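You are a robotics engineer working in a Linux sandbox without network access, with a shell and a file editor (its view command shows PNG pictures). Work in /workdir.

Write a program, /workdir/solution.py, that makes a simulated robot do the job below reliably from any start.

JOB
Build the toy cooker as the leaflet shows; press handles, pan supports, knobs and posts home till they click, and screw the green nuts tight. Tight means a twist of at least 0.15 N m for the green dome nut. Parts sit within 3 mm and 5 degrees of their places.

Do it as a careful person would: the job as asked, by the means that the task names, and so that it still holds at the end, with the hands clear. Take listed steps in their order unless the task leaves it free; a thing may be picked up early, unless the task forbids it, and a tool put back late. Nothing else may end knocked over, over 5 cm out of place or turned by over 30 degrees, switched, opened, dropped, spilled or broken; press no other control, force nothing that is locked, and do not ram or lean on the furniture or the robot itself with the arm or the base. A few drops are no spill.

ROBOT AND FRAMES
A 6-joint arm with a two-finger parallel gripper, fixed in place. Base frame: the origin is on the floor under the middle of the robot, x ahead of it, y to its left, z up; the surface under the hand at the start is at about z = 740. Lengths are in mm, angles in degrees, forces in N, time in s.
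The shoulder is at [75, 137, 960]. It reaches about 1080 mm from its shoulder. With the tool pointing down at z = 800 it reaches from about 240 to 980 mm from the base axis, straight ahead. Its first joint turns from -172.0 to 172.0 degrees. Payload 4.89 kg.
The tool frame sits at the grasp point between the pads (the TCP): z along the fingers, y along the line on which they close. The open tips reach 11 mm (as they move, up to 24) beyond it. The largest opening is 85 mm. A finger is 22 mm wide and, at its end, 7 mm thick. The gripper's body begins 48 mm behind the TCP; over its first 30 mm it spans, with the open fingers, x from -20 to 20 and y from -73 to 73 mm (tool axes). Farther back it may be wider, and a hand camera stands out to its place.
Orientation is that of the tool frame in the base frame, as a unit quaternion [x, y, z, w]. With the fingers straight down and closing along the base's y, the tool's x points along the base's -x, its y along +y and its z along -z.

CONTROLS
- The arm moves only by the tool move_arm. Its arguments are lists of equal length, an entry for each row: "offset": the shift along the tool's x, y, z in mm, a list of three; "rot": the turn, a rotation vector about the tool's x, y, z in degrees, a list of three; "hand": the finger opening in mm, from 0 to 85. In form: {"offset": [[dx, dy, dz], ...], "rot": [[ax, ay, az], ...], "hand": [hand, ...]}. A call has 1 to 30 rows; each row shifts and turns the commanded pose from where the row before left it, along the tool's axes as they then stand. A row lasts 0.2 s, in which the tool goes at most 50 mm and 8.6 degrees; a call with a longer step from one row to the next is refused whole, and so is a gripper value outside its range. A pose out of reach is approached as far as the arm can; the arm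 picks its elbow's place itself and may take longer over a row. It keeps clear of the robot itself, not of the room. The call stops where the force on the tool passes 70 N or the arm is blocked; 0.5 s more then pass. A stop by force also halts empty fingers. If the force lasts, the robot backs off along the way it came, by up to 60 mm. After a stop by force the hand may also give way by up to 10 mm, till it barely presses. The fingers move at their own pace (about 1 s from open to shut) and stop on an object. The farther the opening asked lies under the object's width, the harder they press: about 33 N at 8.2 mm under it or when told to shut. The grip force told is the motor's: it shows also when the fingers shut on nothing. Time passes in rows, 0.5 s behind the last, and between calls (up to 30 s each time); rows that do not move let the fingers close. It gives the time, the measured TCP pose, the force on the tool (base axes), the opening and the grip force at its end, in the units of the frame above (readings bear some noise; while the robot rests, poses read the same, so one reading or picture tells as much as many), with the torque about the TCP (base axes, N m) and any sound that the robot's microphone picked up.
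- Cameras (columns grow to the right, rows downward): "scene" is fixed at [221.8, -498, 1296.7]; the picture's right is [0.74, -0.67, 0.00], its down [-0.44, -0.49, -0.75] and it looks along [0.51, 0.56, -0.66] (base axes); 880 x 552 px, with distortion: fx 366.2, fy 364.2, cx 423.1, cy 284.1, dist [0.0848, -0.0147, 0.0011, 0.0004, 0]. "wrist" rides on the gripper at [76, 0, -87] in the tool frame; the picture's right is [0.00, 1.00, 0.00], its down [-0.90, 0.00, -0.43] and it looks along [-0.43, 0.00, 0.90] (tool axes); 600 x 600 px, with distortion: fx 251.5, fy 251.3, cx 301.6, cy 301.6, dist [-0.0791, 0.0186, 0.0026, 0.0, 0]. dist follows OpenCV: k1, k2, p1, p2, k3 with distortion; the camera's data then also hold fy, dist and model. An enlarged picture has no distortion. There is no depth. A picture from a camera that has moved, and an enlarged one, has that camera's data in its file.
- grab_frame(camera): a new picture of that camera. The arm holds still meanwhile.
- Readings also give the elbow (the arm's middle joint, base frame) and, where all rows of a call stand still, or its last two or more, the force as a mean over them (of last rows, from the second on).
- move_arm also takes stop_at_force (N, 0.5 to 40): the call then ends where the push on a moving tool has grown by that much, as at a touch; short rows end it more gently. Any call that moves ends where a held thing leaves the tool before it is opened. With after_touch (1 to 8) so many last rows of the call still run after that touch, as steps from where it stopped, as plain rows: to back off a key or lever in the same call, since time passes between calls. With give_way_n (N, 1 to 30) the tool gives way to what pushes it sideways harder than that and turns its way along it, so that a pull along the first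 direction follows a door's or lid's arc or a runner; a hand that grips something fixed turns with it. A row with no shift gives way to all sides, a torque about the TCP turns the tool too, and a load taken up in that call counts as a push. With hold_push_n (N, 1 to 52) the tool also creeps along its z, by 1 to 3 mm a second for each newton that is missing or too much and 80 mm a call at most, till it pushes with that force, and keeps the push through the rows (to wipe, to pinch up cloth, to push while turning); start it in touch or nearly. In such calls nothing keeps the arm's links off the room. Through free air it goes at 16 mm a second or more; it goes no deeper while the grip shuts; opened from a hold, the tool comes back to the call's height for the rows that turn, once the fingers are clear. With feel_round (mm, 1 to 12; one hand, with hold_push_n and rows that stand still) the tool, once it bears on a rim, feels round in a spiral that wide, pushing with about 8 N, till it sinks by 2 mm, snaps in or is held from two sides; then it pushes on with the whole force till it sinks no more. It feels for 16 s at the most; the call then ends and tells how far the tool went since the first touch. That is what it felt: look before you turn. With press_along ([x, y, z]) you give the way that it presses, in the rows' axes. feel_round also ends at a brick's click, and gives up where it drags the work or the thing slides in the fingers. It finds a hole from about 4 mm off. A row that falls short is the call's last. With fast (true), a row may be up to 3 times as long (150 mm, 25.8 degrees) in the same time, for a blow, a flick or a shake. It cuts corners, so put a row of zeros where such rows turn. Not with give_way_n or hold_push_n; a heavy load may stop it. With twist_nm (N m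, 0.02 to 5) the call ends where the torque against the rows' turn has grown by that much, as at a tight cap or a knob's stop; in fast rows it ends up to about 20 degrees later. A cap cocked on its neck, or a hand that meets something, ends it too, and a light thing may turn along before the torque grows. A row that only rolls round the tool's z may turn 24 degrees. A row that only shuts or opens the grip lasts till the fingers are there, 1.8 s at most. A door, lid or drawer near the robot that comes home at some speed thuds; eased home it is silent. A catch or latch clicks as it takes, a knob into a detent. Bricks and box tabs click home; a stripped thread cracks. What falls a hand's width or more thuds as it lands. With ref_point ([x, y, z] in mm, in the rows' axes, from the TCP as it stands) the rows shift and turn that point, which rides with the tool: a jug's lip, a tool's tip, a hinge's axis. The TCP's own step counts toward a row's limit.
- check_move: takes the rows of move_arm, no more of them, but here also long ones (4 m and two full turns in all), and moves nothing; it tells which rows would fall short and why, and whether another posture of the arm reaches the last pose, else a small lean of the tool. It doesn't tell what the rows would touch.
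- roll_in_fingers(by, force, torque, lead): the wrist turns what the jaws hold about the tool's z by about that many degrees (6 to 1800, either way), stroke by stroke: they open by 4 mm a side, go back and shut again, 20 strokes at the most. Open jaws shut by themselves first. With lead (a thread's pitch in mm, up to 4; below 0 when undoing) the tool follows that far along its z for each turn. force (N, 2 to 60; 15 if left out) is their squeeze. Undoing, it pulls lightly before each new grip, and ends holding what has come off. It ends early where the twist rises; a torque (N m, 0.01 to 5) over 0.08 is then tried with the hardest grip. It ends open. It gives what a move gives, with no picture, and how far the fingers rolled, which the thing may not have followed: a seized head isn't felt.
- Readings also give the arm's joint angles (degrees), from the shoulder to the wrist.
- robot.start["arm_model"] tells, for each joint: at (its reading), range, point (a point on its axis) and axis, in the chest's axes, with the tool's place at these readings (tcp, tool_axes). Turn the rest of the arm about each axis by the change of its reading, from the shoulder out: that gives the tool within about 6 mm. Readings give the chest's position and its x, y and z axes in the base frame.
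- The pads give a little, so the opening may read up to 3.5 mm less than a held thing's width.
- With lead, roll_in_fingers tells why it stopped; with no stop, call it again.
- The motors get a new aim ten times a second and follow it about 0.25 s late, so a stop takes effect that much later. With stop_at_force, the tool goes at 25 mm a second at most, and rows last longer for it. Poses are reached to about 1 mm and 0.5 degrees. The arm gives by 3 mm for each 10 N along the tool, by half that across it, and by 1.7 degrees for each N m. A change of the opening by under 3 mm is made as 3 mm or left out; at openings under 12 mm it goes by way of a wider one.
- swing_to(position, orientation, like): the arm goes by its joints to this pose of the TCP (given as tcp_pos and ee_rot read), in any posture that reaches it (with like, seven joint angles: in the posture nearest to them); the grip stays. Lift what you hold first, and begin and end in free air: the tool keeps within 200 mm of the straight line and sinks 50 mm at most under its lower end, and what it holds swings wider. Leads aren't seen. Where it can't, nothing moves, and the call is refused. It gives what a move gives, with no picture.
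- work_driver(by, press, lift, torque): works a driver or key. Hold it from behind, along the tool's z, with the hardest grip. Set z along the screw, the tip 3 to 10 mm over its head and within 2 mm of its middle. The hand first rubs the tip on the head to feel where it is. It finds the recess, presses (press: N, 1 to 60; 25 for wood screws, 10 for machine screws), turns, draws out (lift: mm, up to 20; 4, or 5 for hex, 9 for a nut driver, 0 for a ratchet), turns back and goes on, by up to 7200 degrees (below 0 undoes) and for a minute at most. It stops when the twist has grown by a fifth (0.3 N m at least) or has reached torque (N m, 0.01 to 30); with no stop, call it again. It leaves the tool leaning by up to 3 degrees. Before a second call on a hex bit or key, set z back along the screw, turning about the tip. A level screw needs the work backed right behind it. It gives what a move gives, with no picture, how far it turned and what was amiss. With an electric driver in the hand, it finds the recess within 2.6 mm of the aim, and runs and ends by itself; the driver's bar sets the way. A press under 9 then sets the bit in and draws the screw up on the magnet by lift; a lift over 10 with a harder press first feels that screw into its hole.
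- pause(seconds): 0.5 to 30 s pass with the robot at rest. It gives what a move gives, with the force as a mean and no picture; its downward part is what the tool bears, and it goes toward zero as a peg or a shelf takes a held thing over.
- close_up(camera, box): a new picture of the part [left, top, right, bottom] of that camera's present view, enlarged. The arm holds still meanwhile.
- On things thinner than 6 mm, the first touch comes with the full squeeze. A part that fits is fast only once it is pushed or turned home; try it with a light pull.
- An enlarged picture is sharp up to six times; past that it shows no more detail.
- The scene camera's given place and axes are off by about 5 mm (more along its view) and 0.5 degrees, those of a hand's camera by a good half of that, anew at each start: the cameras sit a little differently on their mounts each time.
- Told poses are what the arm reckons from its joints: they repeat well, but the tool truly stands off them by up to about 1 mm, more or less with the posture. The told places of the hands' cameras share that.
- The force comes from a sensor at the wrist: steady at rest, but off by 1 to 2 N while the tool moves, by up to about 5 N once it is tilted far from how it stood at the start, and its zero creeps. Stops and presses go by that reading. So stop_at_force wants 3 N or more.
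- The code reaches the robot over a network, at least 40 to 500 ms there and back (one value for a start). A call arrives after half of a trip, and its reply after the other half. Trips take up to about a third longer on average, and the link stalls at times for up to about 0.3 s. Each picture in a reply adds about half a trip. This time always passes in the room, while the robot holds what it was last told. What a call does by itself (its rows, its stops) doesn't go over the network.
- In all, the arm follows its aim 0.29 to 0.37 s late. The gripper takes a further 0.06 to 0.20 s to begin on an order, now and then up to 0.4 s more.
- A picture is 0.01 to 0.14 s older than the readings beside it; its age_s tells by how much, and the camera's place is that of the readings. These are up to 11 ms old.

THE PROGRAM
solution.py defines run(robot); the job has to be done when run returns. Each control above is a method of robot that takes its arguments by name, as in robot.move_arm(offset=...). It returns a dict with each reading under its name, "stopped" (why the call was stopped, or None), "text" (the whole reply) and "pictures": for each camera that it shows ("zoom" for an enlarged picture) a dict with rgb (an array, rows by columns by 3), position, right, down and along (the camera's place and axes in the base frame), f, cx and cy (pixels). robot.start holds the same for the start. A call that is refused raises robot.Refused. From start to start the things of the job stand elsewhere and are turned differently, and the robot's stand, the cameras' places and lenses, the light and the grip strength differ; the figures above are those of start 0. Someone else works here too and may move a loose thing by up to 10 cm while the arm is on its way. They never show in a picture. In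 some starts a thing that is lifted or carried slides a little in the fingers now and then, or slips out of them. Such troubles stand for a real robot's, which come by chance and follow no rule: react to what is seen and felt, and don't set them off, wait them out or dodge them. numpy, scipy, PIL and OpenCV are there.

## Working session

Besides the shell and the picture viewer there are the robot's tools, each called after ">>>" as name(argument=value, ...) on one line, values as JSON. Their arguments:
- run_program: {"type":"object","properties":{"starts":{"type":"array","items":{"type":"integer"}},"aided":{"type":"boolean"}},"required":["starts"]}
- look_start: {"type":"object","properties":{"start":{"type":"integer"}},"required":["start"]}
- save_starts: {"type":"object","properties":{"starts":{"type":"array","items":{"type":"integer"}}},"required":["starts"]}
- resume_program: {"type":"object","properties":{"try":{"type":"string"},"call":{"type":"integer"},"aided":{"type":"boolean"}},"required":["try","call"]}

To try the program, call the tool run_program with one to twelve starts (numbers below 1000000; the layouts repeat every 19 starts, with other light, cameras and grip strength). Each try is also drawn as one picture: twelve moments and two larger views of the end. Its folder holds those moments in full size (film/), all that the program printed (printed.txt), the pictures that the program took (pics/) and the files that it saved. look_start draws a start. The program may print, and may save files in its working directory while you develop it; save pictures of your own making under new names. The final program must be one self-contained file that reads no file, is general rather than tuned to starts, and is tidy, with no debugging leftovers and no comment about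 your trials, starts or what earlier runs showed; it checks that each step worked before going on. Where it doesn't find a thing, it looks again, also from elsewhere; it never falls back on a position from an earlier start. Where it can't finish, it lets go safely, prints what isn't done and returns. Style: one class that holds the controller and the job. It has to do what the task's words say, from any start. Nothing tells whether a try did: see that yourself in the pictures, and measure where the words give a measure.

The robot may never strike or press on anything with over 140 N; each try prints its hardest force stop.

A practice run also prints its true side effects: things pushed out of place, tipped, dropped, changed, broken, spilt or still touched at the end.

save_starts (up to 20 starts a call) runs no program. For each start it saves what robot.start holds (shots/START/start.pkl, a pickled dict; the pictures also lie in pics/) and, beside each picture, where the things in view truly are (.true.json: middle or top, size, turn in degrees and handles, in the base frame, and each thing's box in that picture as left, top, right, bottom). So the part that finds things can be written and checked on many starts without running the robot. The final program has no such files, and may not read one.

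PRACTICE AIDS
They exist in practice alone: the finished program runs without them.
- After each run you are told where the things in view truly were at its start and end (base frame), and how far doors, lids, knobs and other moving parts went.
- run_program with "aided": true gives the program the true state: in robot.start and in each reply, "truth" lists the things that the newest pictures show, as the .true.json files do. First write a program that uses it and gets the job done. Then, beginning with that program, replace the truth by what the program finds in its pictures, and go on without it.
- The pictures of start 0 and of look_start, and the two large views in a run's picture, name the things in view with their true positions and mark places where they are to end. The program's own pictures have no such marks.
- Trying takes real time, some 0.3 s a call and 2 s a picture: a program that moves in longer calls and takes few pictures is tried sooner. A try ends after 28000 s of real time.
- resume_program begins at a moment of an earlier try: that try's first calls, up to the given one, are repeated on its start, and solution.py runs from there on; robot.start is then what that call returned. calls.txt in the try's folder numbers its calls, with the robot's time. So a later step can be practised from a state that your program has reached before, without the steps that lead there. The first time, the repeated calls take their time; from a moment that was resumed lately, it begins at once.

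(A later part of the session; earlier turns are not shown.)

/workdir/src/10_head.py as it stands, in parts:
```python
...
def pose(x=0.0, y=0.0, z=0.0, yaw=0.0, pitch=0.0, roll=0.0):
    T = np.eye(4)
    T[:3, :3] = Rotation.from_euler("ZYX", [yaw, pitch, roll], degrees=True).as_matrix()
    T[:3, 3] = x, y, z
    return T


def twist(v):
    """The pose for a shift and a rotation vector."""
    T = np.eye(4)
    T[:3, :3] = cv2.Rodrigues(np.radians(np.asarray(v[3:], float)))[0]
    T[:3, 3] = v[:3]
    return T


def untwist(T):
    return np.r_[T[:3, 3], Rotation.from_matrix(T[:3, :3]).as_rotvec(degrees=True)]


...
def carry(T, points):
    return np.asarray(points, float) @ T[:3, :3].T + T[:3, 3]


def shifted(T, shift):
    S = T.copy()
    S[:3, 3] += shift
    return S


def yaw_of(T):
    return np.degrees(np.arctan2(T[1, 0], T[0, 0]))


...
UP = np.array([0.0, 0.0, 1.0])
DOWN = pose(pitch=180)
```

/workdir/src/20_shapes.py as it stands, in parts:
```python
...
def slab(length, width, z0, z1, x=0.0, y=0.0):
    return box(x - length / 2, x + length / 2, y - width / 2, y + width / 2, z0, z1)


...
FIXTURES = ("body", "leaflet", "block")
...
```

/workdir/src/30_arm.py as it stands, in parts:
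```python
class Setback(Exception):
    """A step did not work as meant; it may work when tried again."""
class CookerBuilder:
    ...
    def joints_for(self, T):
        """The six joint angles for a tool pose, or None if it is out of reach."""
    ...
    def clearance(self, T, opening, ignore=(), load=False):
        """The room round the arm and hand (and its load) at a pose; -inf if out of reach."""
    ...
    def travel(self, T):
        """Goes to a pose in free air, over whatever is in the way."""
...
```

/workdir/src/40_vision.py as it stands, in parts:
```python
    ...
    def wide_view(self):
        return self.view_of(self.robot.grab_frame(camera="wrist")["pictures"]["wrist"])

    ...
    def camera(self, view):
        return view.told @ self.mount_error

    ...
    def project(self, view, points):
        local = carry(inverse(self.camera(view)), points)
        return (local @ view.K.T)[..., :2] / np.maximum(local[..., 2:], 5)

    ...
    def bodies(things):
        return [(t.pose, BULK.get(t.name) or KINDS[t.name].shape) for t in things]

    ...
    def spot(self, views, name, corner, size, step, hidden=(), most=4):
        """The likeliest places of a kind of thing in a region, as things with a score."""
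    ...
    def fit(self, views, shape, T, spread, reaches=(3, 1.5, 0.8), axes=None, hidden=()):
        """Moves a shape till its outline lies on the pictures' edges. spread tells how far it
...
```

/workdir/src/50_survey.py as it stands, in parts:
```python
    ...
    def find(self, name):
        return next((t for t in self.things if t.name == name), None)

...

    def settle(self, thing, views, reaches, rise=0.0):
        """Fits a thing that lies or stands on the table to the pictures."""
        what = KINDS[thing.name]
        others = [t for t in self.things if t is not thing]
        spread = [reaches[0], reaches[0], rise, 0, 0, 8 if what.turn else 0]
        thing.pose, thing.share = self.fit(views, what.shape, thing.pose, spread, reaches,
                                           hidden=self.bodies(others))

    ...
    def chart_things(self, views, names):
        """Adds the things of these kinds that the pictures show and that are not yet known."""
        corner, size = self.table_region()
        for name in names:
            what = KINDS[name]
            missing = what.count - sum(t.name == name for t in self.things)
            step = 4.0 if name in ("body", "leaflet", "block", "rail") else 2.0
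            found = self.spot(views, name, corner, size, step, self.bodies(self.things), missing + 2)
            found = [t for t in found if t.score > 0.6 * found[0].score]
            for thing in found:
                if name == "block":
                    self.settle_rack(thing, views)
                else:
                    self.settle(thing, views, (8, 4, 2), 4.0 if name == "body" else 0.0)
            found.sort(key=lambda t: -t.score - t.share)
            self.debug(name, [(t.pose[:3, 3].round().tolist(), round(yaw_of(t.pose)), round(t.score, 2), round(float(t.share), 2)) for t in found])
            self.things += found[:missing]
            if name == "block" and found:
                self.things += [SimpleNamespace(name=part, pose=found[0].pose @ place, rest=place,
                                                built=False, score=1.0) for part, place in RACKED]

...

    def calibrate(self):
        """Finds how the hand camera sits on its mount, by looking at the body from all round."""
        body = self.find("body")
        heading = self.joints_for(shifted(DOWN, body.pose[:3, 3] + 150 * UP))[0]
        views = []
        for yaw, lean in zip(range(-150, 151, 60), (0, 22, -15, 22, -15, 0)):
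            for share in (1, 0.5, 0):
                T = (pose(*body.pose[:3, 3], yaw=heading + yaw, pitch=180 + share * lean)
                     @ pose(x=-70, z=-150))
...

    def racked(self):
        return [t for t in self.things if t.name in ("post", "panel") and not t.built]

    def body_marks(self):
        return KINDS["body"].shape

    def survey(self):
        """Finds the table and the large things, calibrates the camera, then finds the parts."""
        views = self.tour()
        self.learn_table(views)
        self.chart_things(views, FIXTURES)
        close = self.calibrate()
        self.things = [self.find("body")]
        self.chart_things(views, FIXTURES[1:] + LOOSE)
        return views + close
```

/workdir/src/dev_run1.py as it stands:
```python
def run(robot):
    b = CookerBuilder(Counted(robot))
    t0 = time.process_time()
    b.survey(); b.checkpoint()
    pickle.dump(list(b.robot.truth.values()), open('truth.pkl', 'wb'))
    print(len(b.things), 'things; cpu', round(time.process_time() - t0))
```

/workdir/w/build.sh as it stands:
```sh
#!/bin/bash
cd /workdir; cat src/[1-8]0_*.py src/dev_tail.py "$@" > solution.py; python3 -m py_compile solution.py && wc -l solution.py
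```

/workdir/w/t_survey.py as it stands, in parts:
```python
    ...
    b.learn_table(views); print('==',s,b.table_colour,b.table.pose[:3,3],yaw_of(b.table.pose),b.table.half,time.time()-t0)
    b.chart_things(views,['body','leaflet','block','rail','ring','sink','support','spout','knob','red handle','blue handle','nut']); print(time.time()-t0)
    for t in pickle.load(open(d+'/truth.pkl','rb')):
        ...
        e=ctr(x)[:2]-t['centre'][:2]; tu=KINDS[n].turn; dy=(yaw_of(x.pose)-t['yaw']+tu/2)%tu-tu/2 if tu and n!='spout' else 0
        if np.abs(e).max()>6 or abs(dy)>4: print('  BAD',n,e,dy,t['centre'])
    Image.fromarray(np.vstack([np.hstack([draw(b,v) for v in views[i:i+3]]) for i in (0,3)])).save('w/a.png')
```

>>> run_program(starts=[10], aided=true)

```text
start 10: the program ran to its end; ended at 54 s after 24 calls; force stops 0; side effects: none; picture: runs/010_start10/film.png
truly, at the start (base frame, mm): toy cooker body middle [720.0, -106.0, 779.0], turned -98.0 degrees; toy sink middle [652.0, 211.0, 756.0], turned 156.0 degrees; toy spout middle [911.0, -63.0, 748.0], turned -85.0 degrees; toy hob ring middle [937.0, 196.0, 745.0], turned -32.0 degrees; toy hob ring middle [790.0, 228.0, 745.0], turned -82.0 degrees; tiled back panel middle [776.0, -318.0, 788.0], turned -2.0 degrees; blue top rail middle [724.0, 113.0, 745.0], turned 7.0 degrees; red tap handle middle [576.0, -419.0, 749.0], turned 155.0 degrees; blue tap handle middle [801.0, 306.0, 749.0], turned -11.0 degrees; toy pan support middle [749.0, -576.0, 746.0], turned 158.0 degrees; toy cooker knob middle [883.0, 302.0, 749.0], turned -37.0 degrees; grooved post middle [774.0, -368.0, 807.0], turned -92.0 degrees; green dome nut middle [580.0, -486.0, 752.0], turned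 -102.0 degrees; toy pan support middle [651.0, -532.0, 746.0], turned -83.0 degrees; toy cooker knob middle [1030.0, 298.0, 749.0], turned -136.0 degrees; grooved post middle [684.0, -365.0, 807.0], turned -92.0 degrees
truly, at the end (base frame, mm): toy cooker body middle [720.0, -106.0, 779.0], turned -98.0 degrees; toy sink middle [652.0, 211.0, 756.0], turned 156.0 degrees; toy spout middle [911.0, -63.0, 748.0], turned -85.0 degrees; toy hob ring middle [937.0, 196.0, 745.0], turned -32.0 degrees; toy hob ring middle [790.0, 228.0, 745.0], turned -82.0 degrees; tiled back panel middle [776.0, -318.0, 788.0], turned -2.0 degrees; blue top rail middle [724.0, 113.0, 745.0], turned 7.0 degrees; red tap handle middle [576.0, -419.0, 749.0], turned 155.0 degrees; blue tap handle middle [801.0, 306.0, 749.0], turned -11.0 degrees; toy pan support middle [749.0, -576.0, 746.0], turned 158.0 degrees; toy cooker knob middle [883.0, 302.0, 749.0], turned -37.0 degrees; grooved post middle [774.0, -368.0, 807.0], turned -92.0 degrees; green dome nut middle [580.0, -486.0, 752.0], turned -102.0 degrees; toy pan support middle [651.0, -532.0, 746.0], turned -83.0 degrees; toy cooker knob middle [1030.0, 298.0, 749.0], turned -136.0 degrees; grooved post middle [684.0, -365.0, 807.0], turned -92.0 degrees
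19 things; cpu 9
```

```bash
cd /workdir; ls runs/010_start10; cut -c1-220 runs/010_start10/log.txt; head -30 runs/010_start10/replies.txt; sed -i 's/^cd \/workdir; cat/cd \/workdir; cat/' w/build.sh
```

```text
calls.txt
film
film.png
log.txt
pics
printed.txt
replies.txt
solution.py
state_24.pkl
truth.pkl
[12 24] body [([712.0, -105.0, 811.0], -98, 0.84, 0.57)]
[12 24] leaflet [([996.0, -144.0, 740.0], 3, 0.84, 0.47), ([989.0, 24.0, 740.0], 2, 0.51, 0.19)]
[12 24] [np.float64(0.23318385650224216), np.float64(0.3935483870967742)]
[12 24] block [([768.0, -339.0, 740.0], -2, 0.64, 0.39)]
[24 54] calibration shares [0.26, 0.24, 0.48, 0.96, 1.0, 0.17]
[24 54] mount [   1.22   -0.24    9.78    0.07   -1.76    2.82  717.62 -108.75  801.6  -101.12] rms px 1.32
[24 54] calibration shares [0.03, 0.48, 0.47, 0.96, 1.0, 0.31]
[24 54] mount [  -1.29    0.52    9.58    0.1    -1.7     3.69  718.33 -108.79  802.43 -101.73] rms px 1.11
[24 54] leaflet [([983.0, -163.0, 742.0], -2, 0.68, 0.39), ([1190.0, -636.0, 742.0], -12, 0.54, 0.19), ([989.0, 7.0, 742.0], -2, 0.46, 0.22)]
[24 54] [np.float64(0.17248908296943233), np.float64(0.4060475161987041)]
[24 54] block [([775.0, -343.0, 742.0], -6, 0.59, 0.41)]
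[24 54] rail [([730.0, 118.0, 742.0], 4, 0.5, 0.25), ([854.0, 126.0, 742.0], 3, 0.31, 0.19)]
[24 54] ring [([779.0, 227.0, 742.0], 0, 0.58, 0.38), ([923.0, 187.0, 742.0], 0, 0.45, 0.33)]
[24 54] sink [([642.0, 220.0, 742.0], 152, 0.5, 0.22), ([1197.0, -560.0, 742.0], 90, 0.46, 0.17), ([1180.0, -722.0, 742.0], 0, 0.45, 0.0)]
[24 54] support [([734.0, -572.0, 742.0], 63, 0.59, 0.41), ([640.0, -523.0, 742.0], 3, 0.53, 0.4), ([1162.0, -734.0, 742.0], 45, 0.42, 0.0), ([1126.0, -696.0, 742.0], 38, 0.39, 0.0)]
[24 54] spout [([918.0, -97.0, 753.0], -91, 0.61, 0.23), ([1212.0, -434.0, 753.0], -36, 0.56, 0.0), ([1160.0, 524.0, 753.0], 134, 0.52, 0.0)]
[24 54] knob [([877.0, 295.0, 742.0], 0, 0.68, 0.36), ([1021.0, 282.0, 742.0], 0, 0.55, 0.38)]
[24 54] red handle [([572.0, -426.0, 742.0], 0, 0.8, 0.44)]
[24 54] blue handle [([795.0, 304.0, 742.0], 0, 0.68, 0.27), ([588.0, 78.0, 742.0], 0, 0.51, 0.0)]
[24 54] nut [([571.0, -493.0, 742.0], 0, 0.85, 0.27), ([864.0, -489.0, 742.0], 0, 0.75, 0.17)]
-- 1 move_arm {'offset': [-254.9, 8.8, 41.0], 'rot': 12, 'hand': 85.0} 
 time: 3.2
tcp_pos: [540.3, -400.0, 1069.7]
ee_rot: [0.0, 1.0, 0.0, 0.0]
wrist_force: [-0.3, -0.4, 0.3]
mean force: [-0.01, -0.16, 0.01]
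wrist_torque: [0.02, -0.07, -0.01]
grip_width: 85.3
gripper_force: 0.1
joint angles: [-52.2, 16.7, 0.0, 81.4, 98.1, 90.0, -52.2]
elbow: [141.0, -92.0, 1366.9]
joints allow a turn about the tool's z of: [220.0, -120.0]
chest position: [-0.0, 0.3, 959.8]
chest axes: [[1.0, 0.0, 0.0], [0.0, 1.0, 0.0], [0.0, 0.0, 1.0]]
-- 2 grab_frame {'camera': 'wrist'} 
 taken
-- 3 move_arm {'offset': [0.0, 370.0, 0.0], 'rot': 14, 'hand': 85.0} 
 time: 7.4
tcp_pos: [540.2, -30.0, 1070.5]
ee_rot: [0.0, 1.0, 0.0, 0.0]
wrist_force: [0.3, -0.4, -0.1]
mean force: [0.07, -0.01, -0.16]
wrist_torque: [0.05, 0.02, 0.02]
grip_width: 85.3
gripper_force: 0.0
joint angles: [-19.8, -3.2, 0.0, 103.7, 100.5, 90.0, -19.8]
elbow: [40.0, 15.0, 1384.0]
joints allow a turn about the tool's z of: [190.0, -150.0]
chest position: [-0.0, 0.3, 959.8]
chest axes: [[1.0, 0.0, 0.0], [0.0, 1.0, 0.0], [0.0, 0.0, 1.0]]
```

```bash
cd /workdir; python3 - <<'EOF'
s=open('src/50_survey.py').read()
a=s.index('    def calibrate(self)'); b=s.index('    def racked')
s=s[:a]+'''    def circle_body(self):
        """Pictures of the body from all round."""
        body = self.find("body")
        heading = self.joints_for(shifted(DOWN, body.pose[:3, 3] + 150 * UP))[0]
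        views = []
        for yaw, lean in zip(range(-150, 151, 60), (0, 22, -15, 22, -15, 0)):
            for share in (1, 0.5, 0):
                T = (pose(*body.pose[:3, 3], yaw=heading + yaw, pitch=180 + share * lean)
                     @ pose(x=-70, z=-150))
                if self.clearance(T, self.opening) > 30:
                    self.travel(T)
                    views.append(self.wide_view())
                    break
        return views

    def calibrate(self, views):
        """Finds how the hand camera sits on its mount: so that all pictures agree on the body."""
        body = self.find("body")
        marks = np.concatenate([slab(300 * k, 190 * k, 0, 0)[::2] for k in (0.3, 0.8)])
        guesses = [self.spot([view], "body", body.pose[:2, 3] - 240, (480, 480), 3.0, most=1)
                   for view in views]
        guesses = [found[0].pose if found else body.pose for found in guesses]
        for reaches in ((10, 6, 3, 1.5), (3, 1.5, 1.0)):
            fits = [self.fit([view], self.body_marks(), T, [6, 6, 5, 1.5, 1.5, 2], reaches,
                             hidden=self.bodies(self.racked())) for view, T in zip(views, guesses)]
            seen = [(view, self.project(view, carry(T, marks)))
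                    for view, (T, share) in zip(views, fits) if share > 0.7]
            self.debug("calibration shares", [round(float(f[1]), 2) for f in fits])
            if len(seen) < 3:
                raise Setback("the body is not where it was seen")

            def misfit(v):
                self.mount_error = twist(v[:6])
                points = carry(pose(*v[6:]), marks)
                return np.concatenate([(self.project(view, points) - uv).ravel() / 0.3
                                       for view, uv in seen] + [v[:6] / [3, 3, 3, 0.5, 0.5, 0.5]])

            start = np.r_[untwist(self.mount_error), body.pose[:3, 3], yaw_of(body.pose)]
            answer = least_squares(misfit, start, loss="soft_l1", f_scale=2.0).x
            rest = misfit(answer)
            body.pose = pose(*answer[6:])
            guesses = [body.pose] * len(views)
            self.debug("mount", answer.round(2), "rms px", round(0.3 * float(np.std(rest[:-6])), 2))
        self.table_z = body.pose[2, 3] - body.rest[2, 3]

'''+s[b:]
s=s.replace("        close = self.calibrate()\n","        close = self.circle_body()\n        self.calibrate(close)\n")
s=s.replace('self.settle(thing, views, (8, 4, 2), 4.0 if name == "body" else 0.0)','self.settle(thing, views, (8, 4, 2))')
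s=s.replace("def settle(self, thing, views, reaches, rise=0.0)","def settle(self, thing, views, reaches)").replace("reaches[0], rise,","reaches[0], 0,")
open('src/50_survey.py','w').write(s)
s=open('w/t_survey.py').read()
s=s.replace("[1:7]]","[1:]]; views,close=views[:6],views[6:]")
s=s.replace("    b.chart_things(views,['body','leaflet','block','rail'","    if close: b.chart_things(views,FIXTURES); b.calibrate(close); b.things=[b.find('body')]\n    b.chart_things(views,['body']*(not close)+['leaflet','block','rail'")
s=s.replace("np.abs(e).max()>6 or abs(dy)>4","np.abs(e).max()>2.5 or abs(dy)>2.5").replace("for v in views[i:i+3]]","for v in (close or views)[i:i+3]]")
open('w/t_survey.py','w').write(s)
EOF
python3 w/t_survey.py 010 10 | cut -c1-200
```

```text
== 10 [-0.09 -0.26  4.83] [ 882. -106.  740.] 0.0 [354. 660.] 0.5203797817230225
body [([711.0, -102.0, 800.0], -98, 0.84, 0.22), ([1114.0, 488.0, 800.0], -2, 0.5, 0.02)]
leaflet [([996.0, -144.0, 740.0], 3, 0.84, 0.47), ([989.0, 24.0, 740.0], 2, 0.51, 0.19)]
[np.float64(0.22338204592901878), np.float64(0.37142857142857144)]
block [([768.0, -339.0, 740.0], -2, 0.64, 0.37)]
calibration shares [0.27, 0.95, 0.95, 0.96, 1.0, 0.31]
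mount [  -2.1     1.65   13.03    0.14   -0.09    0.63  719.94 -105.74  800.13  -98.34] rms px 0.16
calibration shares [0.97, 0.95, 0.95, 0.96, 1.0, 0.98]
mount [  -2.01    1.89   13.35    0.2    -0.1     0.57  719.98 -105.84  800.13  -98.31] rms px 0.13
leaflet [([994.0, -149.0, 740.0], 2, 0.86, 0.86), ([1222.0, -615.0, 740.0], 0, 0.59, 0.55), ([988.0, 20.0, 740.0], 2, 0.52, 0.32)]
[np.float64(0.30669546436285094), np.float64(0.8034557235421166)]
block [([773.0, -344.0, 740.0], -2, 0.67, 0.8)]
rail [([722.0, 112.0, 740.0], 7, 0.69, 0.86), ([602.0, 98.0, 740.0], 7, 0.42, 0.56), ([842.0, 127.0, 740.0], 7, 0.43, 0.39)]
ring [([788.0, 227.0, 740.0], 0, 0.79, 0.85), ([935.0, 194.0, 740.0], 0, 0.74, 0.86)]
sink [([651.0, 211.0, 740.0], 156, 0.79, 0.5)]
support [([747.0, -576.0, 740.0], 68, 0.71, 0.84), ([650.0, -532.0, 740.0], 6, 0.71, 0.76)]
spout [([924.0, -89.0, 751.0], -84, 0.74, 0.52), ([1212.0, 482.0, 751.0], 144, 0.6, 0.0), ([1210.0, -688.0, 751.0], 36, 0.56, 0.0)]
knob [([882.0, 300.0, 740.0], 0, 0.81, 0.91), ([1029.0, 296.0, 740.0], 0, 0.72, 0.97)]
red handle [([574.0, -420.0, 740.0], 0, 0.82, 0.93)]
blue handle [([800.0, 305.0, 740.0], 0, 0.83, 0.78)]
nut [([873.0, -485.0, 740.0], 0, 0.83, 0.93), ([578.0, -487.0, 740.0], 0, 0.87, 0.77)]
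11.86965036392212
  BAD spout [-2.66 -4.12] 0 [911.0, -63.0, 748.0]
```

View /workdir/w/a.png

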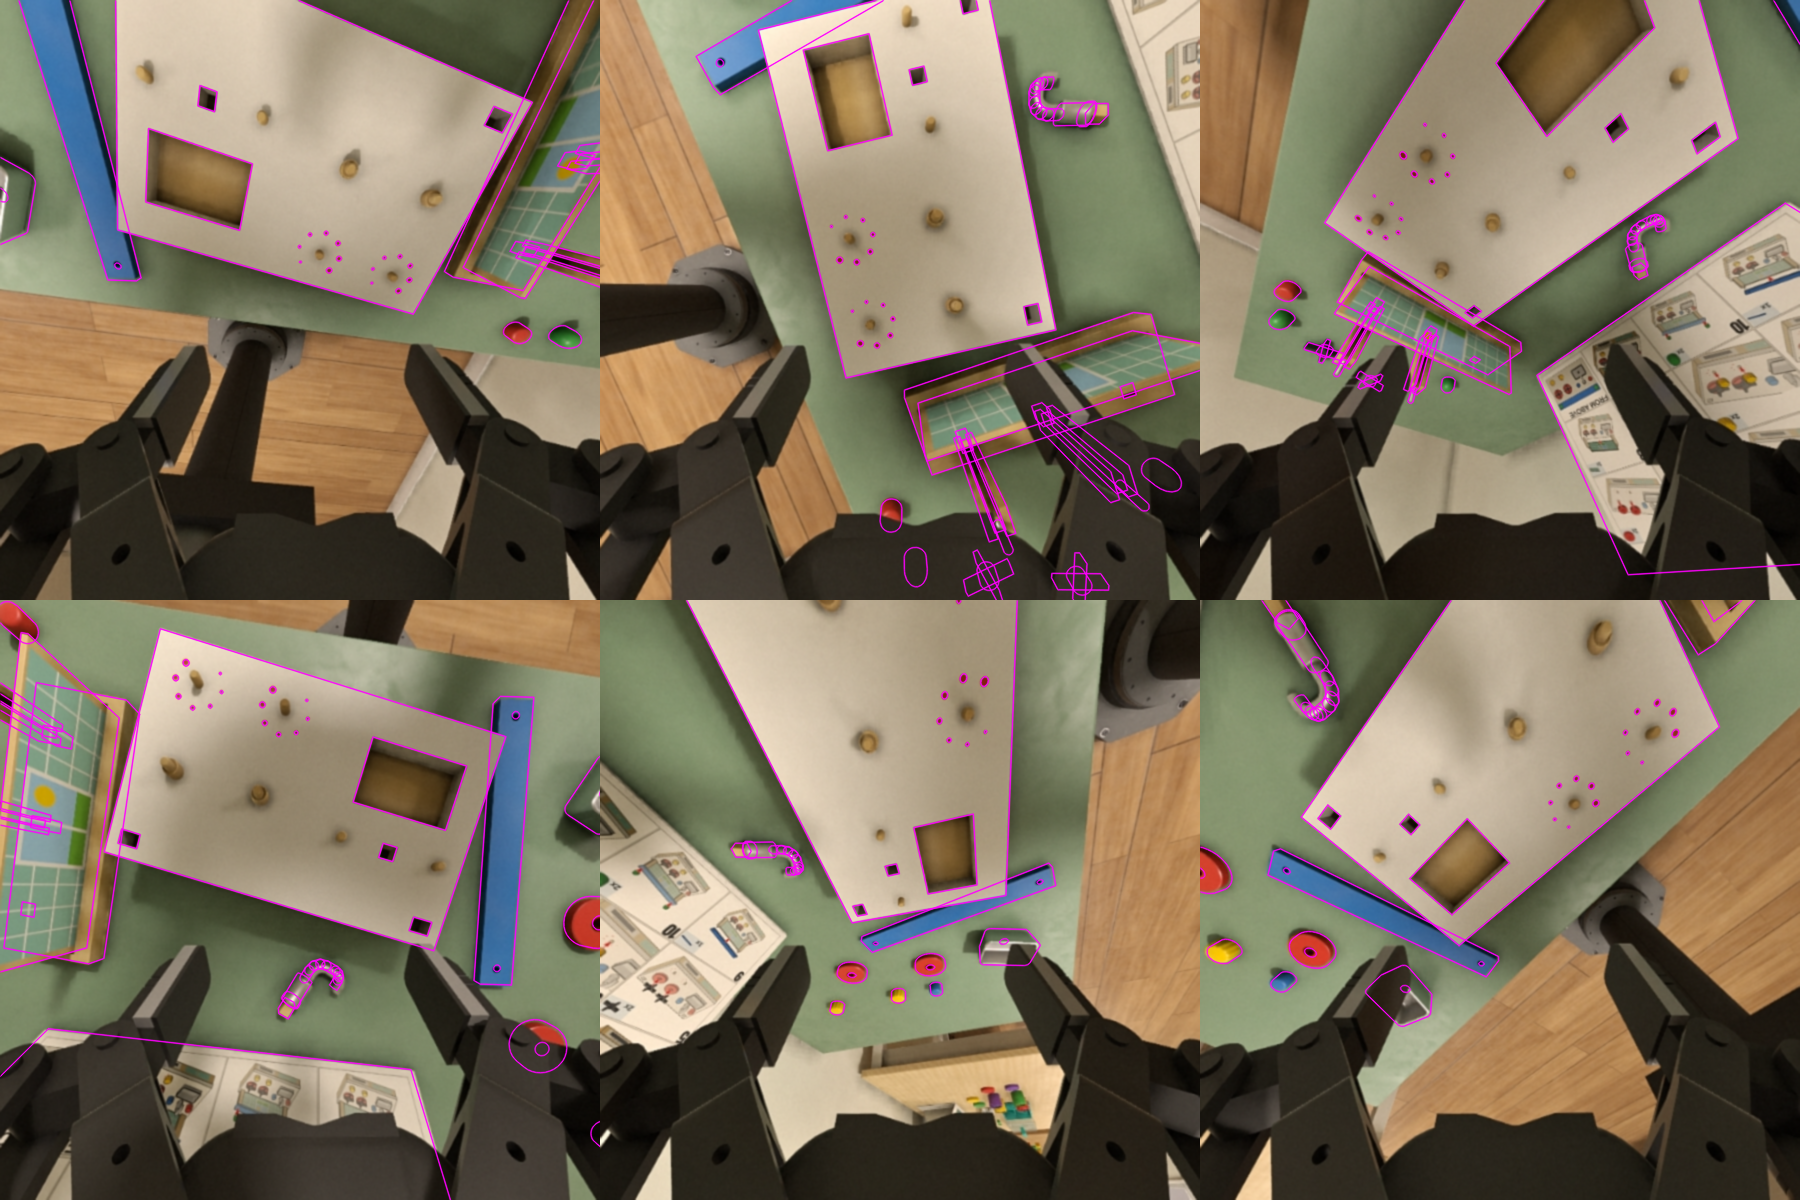

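```bash
cd /workdir; python3 - <<'EOF'
s=open('src/50_survey.py').read()
a=s.index('        guesses = [self.spot([view]'); b=s.index('            seen = [(view')
s=s[:a]+'''        guesses = []
        for view in views:
            T = (self.spot([view], "body", body.pose[:2, 3] - 240, (480, 480), 3.0, most=1) or [body])[0].pose
            ray = T[:3, 3] - self.camera(view)[:3, 3]
            guesses.append([shifted(T, share * ray) for share in (0, -0.05, 0.05)])
        for reaches in ((8, 4, 2), (3, 1.5, 1.0)):
            fits = [max((self.fit([view], self.body_marks(), T, [6, 6, 8, 1.5, 1.5, 2], reaches,
                                  hidden=self.bodies(self.racked())) for T in starts),
                        key=lambda fit: fit[1]) for view, starts in zip(views, guesses)]
'''+s[b:]
s=s.replace("guesses = [body.pose] * len(views)","guesses = [[body.pose]] * len(views)").replace("[3, 3, 3, 0.5, 0.5, 0.5]","[3, 3, 8, 0.5, 0.5, 0.5]")
open('src/50_survey.py','w').write(s)
EOF
python3 w/t_survey.py 010 10 | grep -E "calib|mount|BAD"; w/build.sh src/dev_run1.py
```

```text
calibration shares [0.27, 0.32, 0.95, 0.96, 1.0, 0.3]
mount [  -2.03    1.47   12.82    0.06   -0.06    0.59  719.95 -105.69  800.36  -98.3 ] rms px 0.1
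calibration shares [0.97, 0.94, 0.95, 0.96, 1.0, 0.98]
mount [  -2.      1.87   13.36    0.2    -0.1     0.57  719.98 -105.84  800.12  -98.31] rms px 0.13
  BAD spout [-2.64 -4.13] 0 [911.0, -63.0, 748.0]
867 solution.py
```

>>> run_program(starts=[11,12,13,14,15,16,17,18], aided=true)

```text
start 11: the program ran to its end; ended at 56 s after 24 calls; force stops 0; side effects: none; picture: runs/011_start11/film.png
truly, at the start (base frame, mm): toy cooker body middle [715.0, -18.0, 779.0], turned -89.0 degrees; toy sink middle [709.0, 511.0, 756.0], turned -48.0 degrees; toy spout middle [685.0, -517.0, 748.0], turned 51.0 degrees; toy hob ring middle [556.0, 12.0, 745.0], turned -62.0 degrees; toy hob ring middle [682.0, 367.0, 745.0], turned -10.0 degrees; tiled back panel middle [664.0, -221.0, 788.0], turned -7.0 degrees; blue top rail middle [779.0, 216.0, 745.0], turned 10.0 degrees; red tap handle middle [767.0, -349.0, 749.0], turned -151.0 degrees; blue tap handle middle [553.0, 382.0, 749.0], turned -154.0 degrees; toy pan support middle [884.0, -137.0, 746.0], turned -1.0 degrees; toy cooker knob middle [791.0, 301.0, 749.0], turned 176.0 degrees; grooved post middle [657.0, -271.0, 807.0], turned -97.0 degrees; green dome nut middle [968.0, -323.0, 752.0], turned -84.0 degrees; toy pan support middle [884.0, -243.0, 746.0], turned -96.0 degrees; toy cooker knob middle [799.0, 406.0, 749.0], turned -40.0 degrees; grooved post middle [568.0, -259.0, 807.0], turned -97.0 degrees
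truly, at the end (base frame, mm): toy cooker body middle [715.0, -18.0, 779.0], turned -89.0 degrees; toy sink middle [709.0, 511.0, 756.0], turned -48.0 degrees; toy spout middle [685.0, -517.0, 748.0], turned 51.0 degrees; toy hob ring middle [556.0, 12.0, 745.0], turned -62.0 degrees; toy hob ring middle [682.0, 367.0, 745.0], turned -10.0 degrees; tiled back panel middle [664.0, -221.0, 788.0], turned -7.0 degrees; blue top rail middle [779.0, 216.0, 745.0], turned 10.0 degrees; red tap handle middle [767.0, -349.0, 749.0], turned -151.0 degrees; blue tap handle middle [553.0, 382.0, 749.0], turned -154.0 degrees; toy pan support middle [884.0, -137.0, 746.0], turned -1.0 degrees; toy cooker knob middle [791.0, 301.0, 749.0], turned 176.0 degrees; grooved post middle [657.0, -271.0, 807.0], turned -97.0 degrees; green dome nut middle [968.0, -323.0, 752.0], turned -84.0 degrees; toy pan support middle [884.0, -243.0, 746.0], turned -96.0 degrees; toy cooker knob middle [799.0, 406.0, 749.0], turned -40.0 degrees; grooved post middle [568.0, -259.0, 807.0], turned -97.0 degrees
19 things; cpu 13

start 12: the program ran to its end; ended at 51 s after 24 calls; force stops 0; side effects: none; picture: runs/011_start12/film.png
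truly, at the start (base frame, mm): toy cooker body middle [686.0, -45.0, 779.0], turned -85.0 degrees; toy sink middle [730.0, 252.0, 756.0], turned -96.0 degrees; toy spout middle [840.0, -302.0, 748.0], turned -70.0 degrees; toy hob ring middle [492.0, 304.0, 745.0], turned 154.0 degrees; toy hob ring middle [466.0, 65.0, 745.0], turned -23.0 degrees; tiled back panel middle [615.0, -260.0, 788.0], turned 0.0 degrees; blue top rail middle [600.0, 160.0, 745.0], turned 1.0 degrees; red tap handle middle [434.0, -333.0, 749.0], turned 60.0 degrees; blue tap handle middle [650.0, 454.0, 749.0], turned -152.0 degrees; toy pan support middle [657.0, -428.0, 746.0], turned -150.0 degrees; toy cooker knob middle [502.0, 221.0, 749.0], turned 178.0 degrees; grooved post middle [615.0, -310.0, 807.0], turned -90.0 degrees; green dome nut middle [469.0, -115.0, 752.0], turned -98.0 degrees; toy pan support middle [872.0, -459.0, 746.0], turned -27.0 degrees; toy cooker knob middle [542.0, -123.0, 749.0], turned 95.0 degrees; grooved post middle [525.0, -310.0, 807.0], turned -90.0 degrees
truly, at the end (base frame, mm): toy cooker body middle [686.0, -45.0, 779.0], turned -85.0 degrees; toy sink middle [730.0, 252.0, 756.0], turned -96.0 degrees; toy hob ring middle [492.0, 304.0, 745.0], turned 154.0 degrees; toy hob ring middle [466.0, 65.0, 745.0], turned -23.0 degrees; tiled back panel middle [615.0, -260.0, 788.0], turned 0.0 degrees; blue top rail middle [600.0, 160.0, 745.0], turned 1.0 degrees; red tap handle middle [434.0, -333.0, 749.0], turned 60.0 degrees; blue tap handle middle [650.0, 454.0, 749.0], turned -152.0 degrees; toy pan support middle [657.0, -428.0, 746.0], turned -150.0 degrees; toy cooker knob middle [502.0, 221.0, 749.0], turned 178.0 degrees;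 grooved post middle [615.0, -310.0, 807.0], turned -90.0 degrees; green dome nut middle [469.0, -115.0, 752.0], turned -98.0 degrees; toy cooker knob middle [542.0, -123.0, 749.0], turned 95.0 degrees; grooved post middle [525.0, -310.0, 807.0], turned -90.0 degrees; green dome nut middle [442.0, -405.0, 752.0], turned -142.0 degrees; leaflet middle [923.0, 57.0, 873.0], turned -89.0 degrees
19 things; cpu 13

start 13: the program ran to its end; ended at 49 s after 24 calls; force stops 0; side effects: none; picture: runs/011_start13/film.png
truly, at the start (base frame, mm): toy cooker body middle [560.0, -157.0, 779.0], turned 152.0 degrees; toy sink middle [670.0, 308.0, 756.0], turned -81.0 degrees; toy spout middle [741.0, -582.0, 748.0], turned 76.0 degrees; toy hob ring middle [707.0, 164.0, 745.0], turned 77.0 degrees; toy hob ring middle [886.0, 243.0, 745.0], turned 60.0 degrees; tiled back panel middle [605.0, -365.0, 788.0], turned 0.0 degrees; blue top rail middle [607.0, 71.0, 745.0], turned 1.0 degrees; red tap handle middle [568.0, -663.0, 749.0], turned 51.0 degrees; blue tap handle middle [588.0, 241.0, 749.0], turned 107.0 degrees; toy pan support middle [563.0, -545.0, 746.0], turned 47.0 degrees; toy cooker knob middle [638.0, 214.0, 749.0], turned 73.0 degrees; grooved post middle [605.0, -415.0, 807.0], turned -90.0 degrees; green dome nut middle [664.0, -489.0, 752.0], turned 47.0 degrees; toy pan support middle [852.0, -472.0, 746.0], turned -4.0 degrees; toy cooker knob middle [434.0, 223.0, 749.0], turned -63.0 degrees; grooved post middle [515.0, -415.0, 807.0], turned -90.0 degrees
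truly, at the end (base frame, mm): toy cooker body middle [560.0, -157.0, 779.0], turned 152.0 degrees; toy sink middle [670.0, 308.0, 756.0], turned -81.0 degrees; toy spout middle [741.0, -582.0, 748.0], turned 76.0 degrees; toy hob ring middle [707.0, 164.0, 745.0], turned 77.0 degrees; toy hob ring middle [886.0, 243.0, 745.0], turned 60.0 degrees; tiled back panel middle [605.0, -365.0, 788.0], turned 0.0 degrees; blue top rail middle [607.0, 71.0, 745.0], turned 1.0 degrees; red tap handle middle [568.0, -663.0, 749.0], turned 51.0 degrees; blue tap handle middle [588.0, 241.0, 749.0], turned 107.0 degrees; toy pan support middle [563.0, -545.0, 746.0], turned 47.0 degrees; toy cooker knob middle [638.0, 214.0, 749.0], turned 73.0 degrees; grooved post middle [605.0, -415.0, 807.0], turned -90.0 degrees; green dome nut middle [664.0, -489.0, 752.0], turned 47.0 degrees; toy pan support middle [852.0, -472.0, 746.0], turned -4.0 degrees; toy cooker knob middle [434.0, 223.0, 749.0], turned -63.0 degrees; grooved post middle [515.0, -415.0, 807.0], turned -90.0 degrees
19 things; cpu 13

start 14: the program ran to its end; ended at 52 s after 24 calls; force stops 0; side effects: none; picture: runs/011_start14/film.png
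truly, at the start (base frame, mm): toy cooker body middle [730.0, 60.0, 779.0], turned -87.0 degrees; toy sink middle [753.0, 354.0, 756.0], turned -4.0 degrees; toy spout middle [946.0, -306.0, 748.0], turned 78.0 degrees; toy hob ring middle [576.0, 541.0, 745.0], turned 173.0 degrees; toy hob ring middle [595.0, 345.0, 745.0], turned 35.0 degrees; tiled back panel middle [687.0, -147.0, 788.0], turned -5.0 degrees; blue top rail middle [688.0, 270.0, 745.0], turned 1.0 degrees; red tap handle middle [627.0, -267.0, 749.0], turned 44.0 degrees; blue tap handle middle [850.0, 378.0, 749.0], turned -169.0 degrees; toy pan support middle [699.0, -393.0, 746.0], turned -100.0 degrees; toy cooker knob middle [496.0, 249.0, 749.0], turned -109.0 degrees; grooved post middle [682.0, -197.0, 807.0], turned -95.0 degrees; green dome nut middle [708.0, -294.0, 752.0], turned -19.0 degrees; toy pan support middle [479.0, -175.0, 746.0], turned -156.0 degrees; toy cooker knob middle [496.0, 347.0, 749.0], turned -91.0 degrees; grooved post middle [593.0, -189.0, 807.0], turned -95.0 degrees
truly, at the end (base frame, mm): toy cooker body middle [730.0, 60.0, 779.0], turned -87.0 degrees; toy sink middle [753.0, 354.0, 756.0], turned -4.0 degrees; toy spout middle [946.0, -306.0, 748.0], turned 78.0 degrees; toy hob ring middle [576.0, 541.0, 745.0], turned 173.0 degrees; toy hob ring middle [595.0, 345.0, 745.0], turned 35.0 degrees; tiled back panel middle [687.0, -147.0, 788.0], turned -5.0 degrees; blue top rail middle [688.0, 270.0, 745.0], turned 1.0 degrees; red tap handle middle [627.0, -267.0, 749.0], turned 44.0 degrees; blue tap handle middle [850.0, 378.0, 749.0], turned -169.0 degrees; toy pan support middle [699.0, -393.0, 746.0], turned -100.0 degrees; toy cooker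 knob middle [496.0, 249.0, 749.0], turned -109.0 degrees; grooved post middle [682.0, -197.0, 807.0], turned -95.0 degrees; green dome nut middle [708.0, -294.0, 752.0], turned -19.0 degrees; toy pan support middle [479.0, -175.0, 746.0], turned -156.0 degrees; toy cooker knob middle [496.0, 347.0, 749.0], turned -91.0 degrees; grooved post middle [593.0, -189.0, 807.0], turned -95.0 degrees
19 things; cpu 13

start 15: the program ran to its end; ended at 51 s after 24 calls; force stops 0; side effects: none; picture: runs/011_start15/film.png
truly, at the start (base frame, mm): toy cooker body middle [609.0, -150.0, 779.0], turned -107.0 degrees; toy sink middle [730.0, 180.0, 756.0], turned -52.0 degrees; toy spout middle [540.0, -578.0, 748.0], turned -154.0 degrees; toy hob ring middle [601.0, 248.0, 745.0], turned 8.0 degrees; toy hob ring middle [798.0, -36.0, 745.0], turned 170.0 degrees; tiled back panel middle [670.0, -402.0, 788.0], turned -1.0 degrees; blue top rail middle [619.0, 85.0, 745.0], turned 2.0 degrees; red tap handle middle [494.0, -385.0, 749.0], turned 113.0 degrees; blue tap handle middle [821.0, 234.0, 749.0], turned 102.0 degrees; toy pan support middle [848.0, -673.0, 746.0], turned 9.0 degrees; toy cooker knob middle [936.0, 156.0, 749.0], turned 5.0 degrees; grooved post middle [668.0, -452.0, 807.0], turned -91.0 degrees; green dome nut middle [713.0, -646.0, 752.0], turned -105.0 degrees; toy pan support middle [885.0, -529.0, 746.0], turned 1.0 degrees; toy cooker knob middle [815.0, 165.0, 749.0], turned 110.0 degrees; grooved post middle [578.0, -450.0, 807.0], turned -91.0 degrees
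truly, at the end (base frame, mm): toy cooker body middle [609.0, -150.0, 779.0], turned -107.0 degrees; toy sink middle [730.0, 180.0, 756.0], turned -52.0 degrees; toy spout middle [540.0, -578.0, 748.0], turned -154.0 degrees; toy hob ring middle [601.0, 248.0, 745.0], turned 8.0 degrees; toy hob ring middle [798.0, -36.0, 745.0], turned 170.0 degrees; tiled back panel middle [670.0, -402.0, 788.0], turned -1.0 degrees; blue top rail middle [619.0, 85.0, 745.0], turned 2.0 degrees; red tap handle middle [494.0, -385.0, 749.0], turned 113.0 degrees; blue tap handle middle [821.0, 234.0, 749.0], turned 102.0 degrees; toy pan support middle [848.0, -673.0, 746.0], turned 9.0 degrees; toy cooker knob middle [936.0, 156.0, 749.0], turned 5.0 degrees; grooved post middle [668.0, -452.0, 807.0], turned -91.0 degrees; green dome nut middle [713.0, -646.0, 752.0], turned -105.0 degrees; toy pan support middle [885.0, -529.0, 746.0], turned 1.0 degrees; toy cooker knob middle [815.0, 165.0, 749.0], turned 110.0 degrees; grooved post middle [578.0, -450.0, 807.0], turned -91.0 degrees
19 things; cpu 12

start 16: the program ran to its end; ended at 49 s after 24 calls; force stops 0; side effects: none; picture: runs/011_start16/film.png
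truly, at the start (base frame, mm): toy cooker body middle [753.0, 16.0, 779.0], turned 12.0 degrees; toy sink middle [887.0, 336.0, 756.0], turned -113.0 degrees; toy spout middle [1058.0, -238.0, 748.0], turned -117.0 degrees; toy hob ring middle [621.0, 446.0, 745.0], turned -161.0 degrees; toy hob ring middle [716.0, 294.0, 745.0], turned 6.0 degrees; tiled back panel middle [813.0, -184.0, 788.0], turned -5.0 degrees; blue top rail middle [712.0, 209.0, 745.0], turned -173.0 degrees; red tap handle middle [887.0, -335.0, 749.0], turned 37.0 degrees; blue tap handle middle [940.0, 427.0, 749.0], turned 37.0 degrees; toy pan support middle [815.0, -352.0, 746.0], turned 92.0 degrees; toy cooker knob middle [571.0, 348.0, 749.0], turned -80.0 degrees; grooved post middle [809.0, -234.0, 807.0], turned -95.0 degrees; green dome nut middle [847.0, -541.0, 752.0], turned -119.0 degrees; toy pan support middle [689.0, -362.0, 746.0], turned 176.0 degrees; toy cooker knob middle [625.0, 324.0, 749.0], turned 129.0 degrees; grooved post middle [719.0, -227.0, 807.0], turned -95.0 degrees
truly, at the end (base frame, mm): toy cooker body middle [753.0, 16.0, 779.0], turned 12.0 degrees; toy sink middle [887.0, 336.0, 756.0], turned -113.0 degrees; toy spout middle [1058.0, -238.0, 748.0], turned -117.0 degrees; toy hob ring middle [621.0, 446.0, 745.0], turned -161.0 degrees; toy hob ring middle [716.0, 294.0, 745.0], turned 6.0 degrees; tiled back panel middle [813.0, -184.0, 788.0], turned -5.0 degrees; blue top rail middle [712.0, 209.0, 745.0], turned -173.0 degrees; red tap handle middle [887.0, -335.0, 749.0], turned 37.0 degrees; blue tap handle middle [940.0, 427.0, 749.0], turned 37.0 degrees; toy pan support middle [815.0, -352.0, 746.0], turned 92.0 degrees; toy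 cooker knob middle [571.0, 348.0, 749.0], turned -80.0 degrees; grooved post middle [809.0, -234.0, 807.0], turned -95.0 degrees; green dome nut middle [847.0, -541.0, 752.0], turned -119.0 degrees; toy pan support middle [689.0, -362.0, 746.0], turned 176.0 degrees; toy cooker knob middle [625.0, 324.0, 749.0], turned 129.0 degrees; grooved post middle [719.0, -227.0, 807.0], turned -95.0 degrees
19 things; cpu 13

start 17: the program ran to its end; ended at 49 s after 24 calls; force stops 0; side effects: none; picture: runs/011_start17/film.png
truly, at the start (base frame, mm): toy cooker body middle [715.0, -100.0, 779.0], turned -90.0 degrees; toy sink middle [911.0, 166.0, 756.0], turned 15.0 degrees; toy spout middle [554.0, -177.0, 748.0], turned -144.0 degrees; toy hob ring middle [847.0, 373.0, 745.0], turned -63.0 degrees; toy hob ring middle [620.0, 234.0, 745.0], turned 9.0 degrees; tiled back panel middle [717.0, -329.0, 788.0], turned -3.0 degrees; blue top rail middle [686.0, 114.0, 745.0], turned -8.0 degrees; red tap handle middle [825.0, -457.0, 749.0], turned 15.0 degrees; blue tap handle middle [832.0, 211.0, 749.0], turned 17.0 degrees; toy pan support middle [862.0, -206.0, 746.0], turned 61.0 degrees; toy cooker knob middle [869.0, 41.0, 749.0], turned 117.0 degrees; grooved post middle [714.0, -379.0, 807.0], turned -93.0 degrees; green dome nut middle [742.0, -466.0, 752.0], turned 148.0 degrees; toy pan support middle [613.0, -467.0, 746.0], turned -12.0 degrees; toy cooker knob middle [663.0, 336.0, 749.0], turned -12.0 degrees; grooved post middle [624.0, -375.0, 807.0], turned -93.0 degrees
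truly, at the end (base frame, mm): toy cooker body middle [715.0, -100.0, 779.0], turned -90.0 degrees; toy sink middle [911.0, 166.0, 756.0], turned 15.0 degrees; toy spout middle [554.0, -177.0, 748.0], turned -144.0 degrees; toy hob ring middle [847.0, 373.0, 745.0], turned -63.0 degrees; toy hob ring middle [620.0, 234.0, 745.0], turned 9.0 degrees; tiled back panel middle [717.0, -329.0, 788.0], turned -3.0 degrees; blue top rail middle [686.0, 114.0, 745.0], turned -8.0 degrees; red tap handle middle [825.0, -457.0, 749.0], turned 15.0 degrees; blue tap handle middle [832.0, 211.0, 749.0], turned 17.0 degrees; toy pan support middle [862.0, -206.0, 746.0], turned 61.0 degrees; toy cooker knob middle [869.0, 41.0, 749.0], turned 117.0 degrees; grooved post middle [714.0, -379.0, 807.0], turned -93.0 degrees; green dome nut middle [742.0, -466.0, 752.0], turned 148.0 degrees; toy pan support middle [613.0, -467.0, 746.0], turned -12.0 degrees; toy cooker knob middle [663.0, 336.0, 749.0], turned -12.0 degrees; grooved post middle [624.0, -375.0, 807.0], turned -93.0 degrees
19 things; cpu 12

start 18: the program ran to its end; ended at 49 s after 24 calls; force stops 0; side effects: none; picture: runs/011_start18/film.png
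truly, at the start (base frame, mm): toy cooker body middle [666.0, -103.0, 779.0], turned -91.0 degrees; toy sink middle [794.0, 216.0, 756.0], turned 173.0 degrees; toy spout middle [908.0, -523.0, 748.0], turned 168.0 degrees; toy hob ring middle [568.0, 226.0, 745.0], turned -102.0 degrees; toy hob ring middle [991.0, 161.0, 745.0], turned 162.0 degrees; tiled back panel middle [714.0, -305.0, 788.0], turned 0.0 degrees; blue top rail middle [694.0, 110.0, 745.0], turned -7.0 degrees; red tap handle middle [869.0, -118.0, 749.0], turned -137.0 degrees; blue tap handle middle [914.0, 281.0, 749.0], turned 32.0 degrees; toy pan support middle [804.0, -473.0, 746.0], turned 84.0 degrees; toy cooker knob middle [706.0, 209.0, 749.0], turned 131.0 degrees; grooved post middle [714.0, -355.0, 807.0], turned -90.0 degrees; green dome nut middle [756.0, -656.0, 752.0], turned 56.0 degrees; toy pan support middle [624.0, -514.0, 746.0], turned -180.0 degrees; toy cooker knob middle [699.0, 279.0, 749.0], turned -97.0 degrees; grooved post middle [624.0, -354.0, 807.0], turned -90.0 degrees
truly, at the end (base frame, mm): toy cooker body middle [666.0, -103.0, 779.0], turned -91.0 degrees; toy sink middle [794.0, 216.0, 756.0], turned 173.0 degrees; toy spout middle [908.0, -523.0, 748.0], turned 168.0 degrees; toy hob ring middle [568.0, 226.0, 745.0], turned -102.0 degrees; toy hob ring middle [991.0, 161.0, 745.0], turned 162.0 degrees; tiled back panel middle [714.0, -305.0, 788.0], turned 0.0 degrees; blue top rail middle [694.0, 110.0, 745.0], turned -7.0 degrees; red tap handle middle [869.0, -118.0, 749.0], turned -137.0 degrees; blue tap handle middle [914.0, 281.0, 749.0], turned 32.0 degrees; toy cooker knob middle [706.0, 209.0, 749.0], turned 131.0 degrees; grooved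 post middle [714.0, -355.0, 807.0], turned -90.0 degrees; green dome nut middle [756.0, -656.0, 752.0], turned 56.0 degrees; toy pan support middle [624.0, -514.0, 746.0], turned -180.0 degrees; toy cooker knob middle [699.0, 279.0, 749.0], turned -97.0 degrees; grooved post middle [624.0, -354.0, 807.0], turned -90.0 degrees; green dome nut middle [526.0, -259.0, 752.0], turned 132.0 degrees
19 things; cpu 13
```

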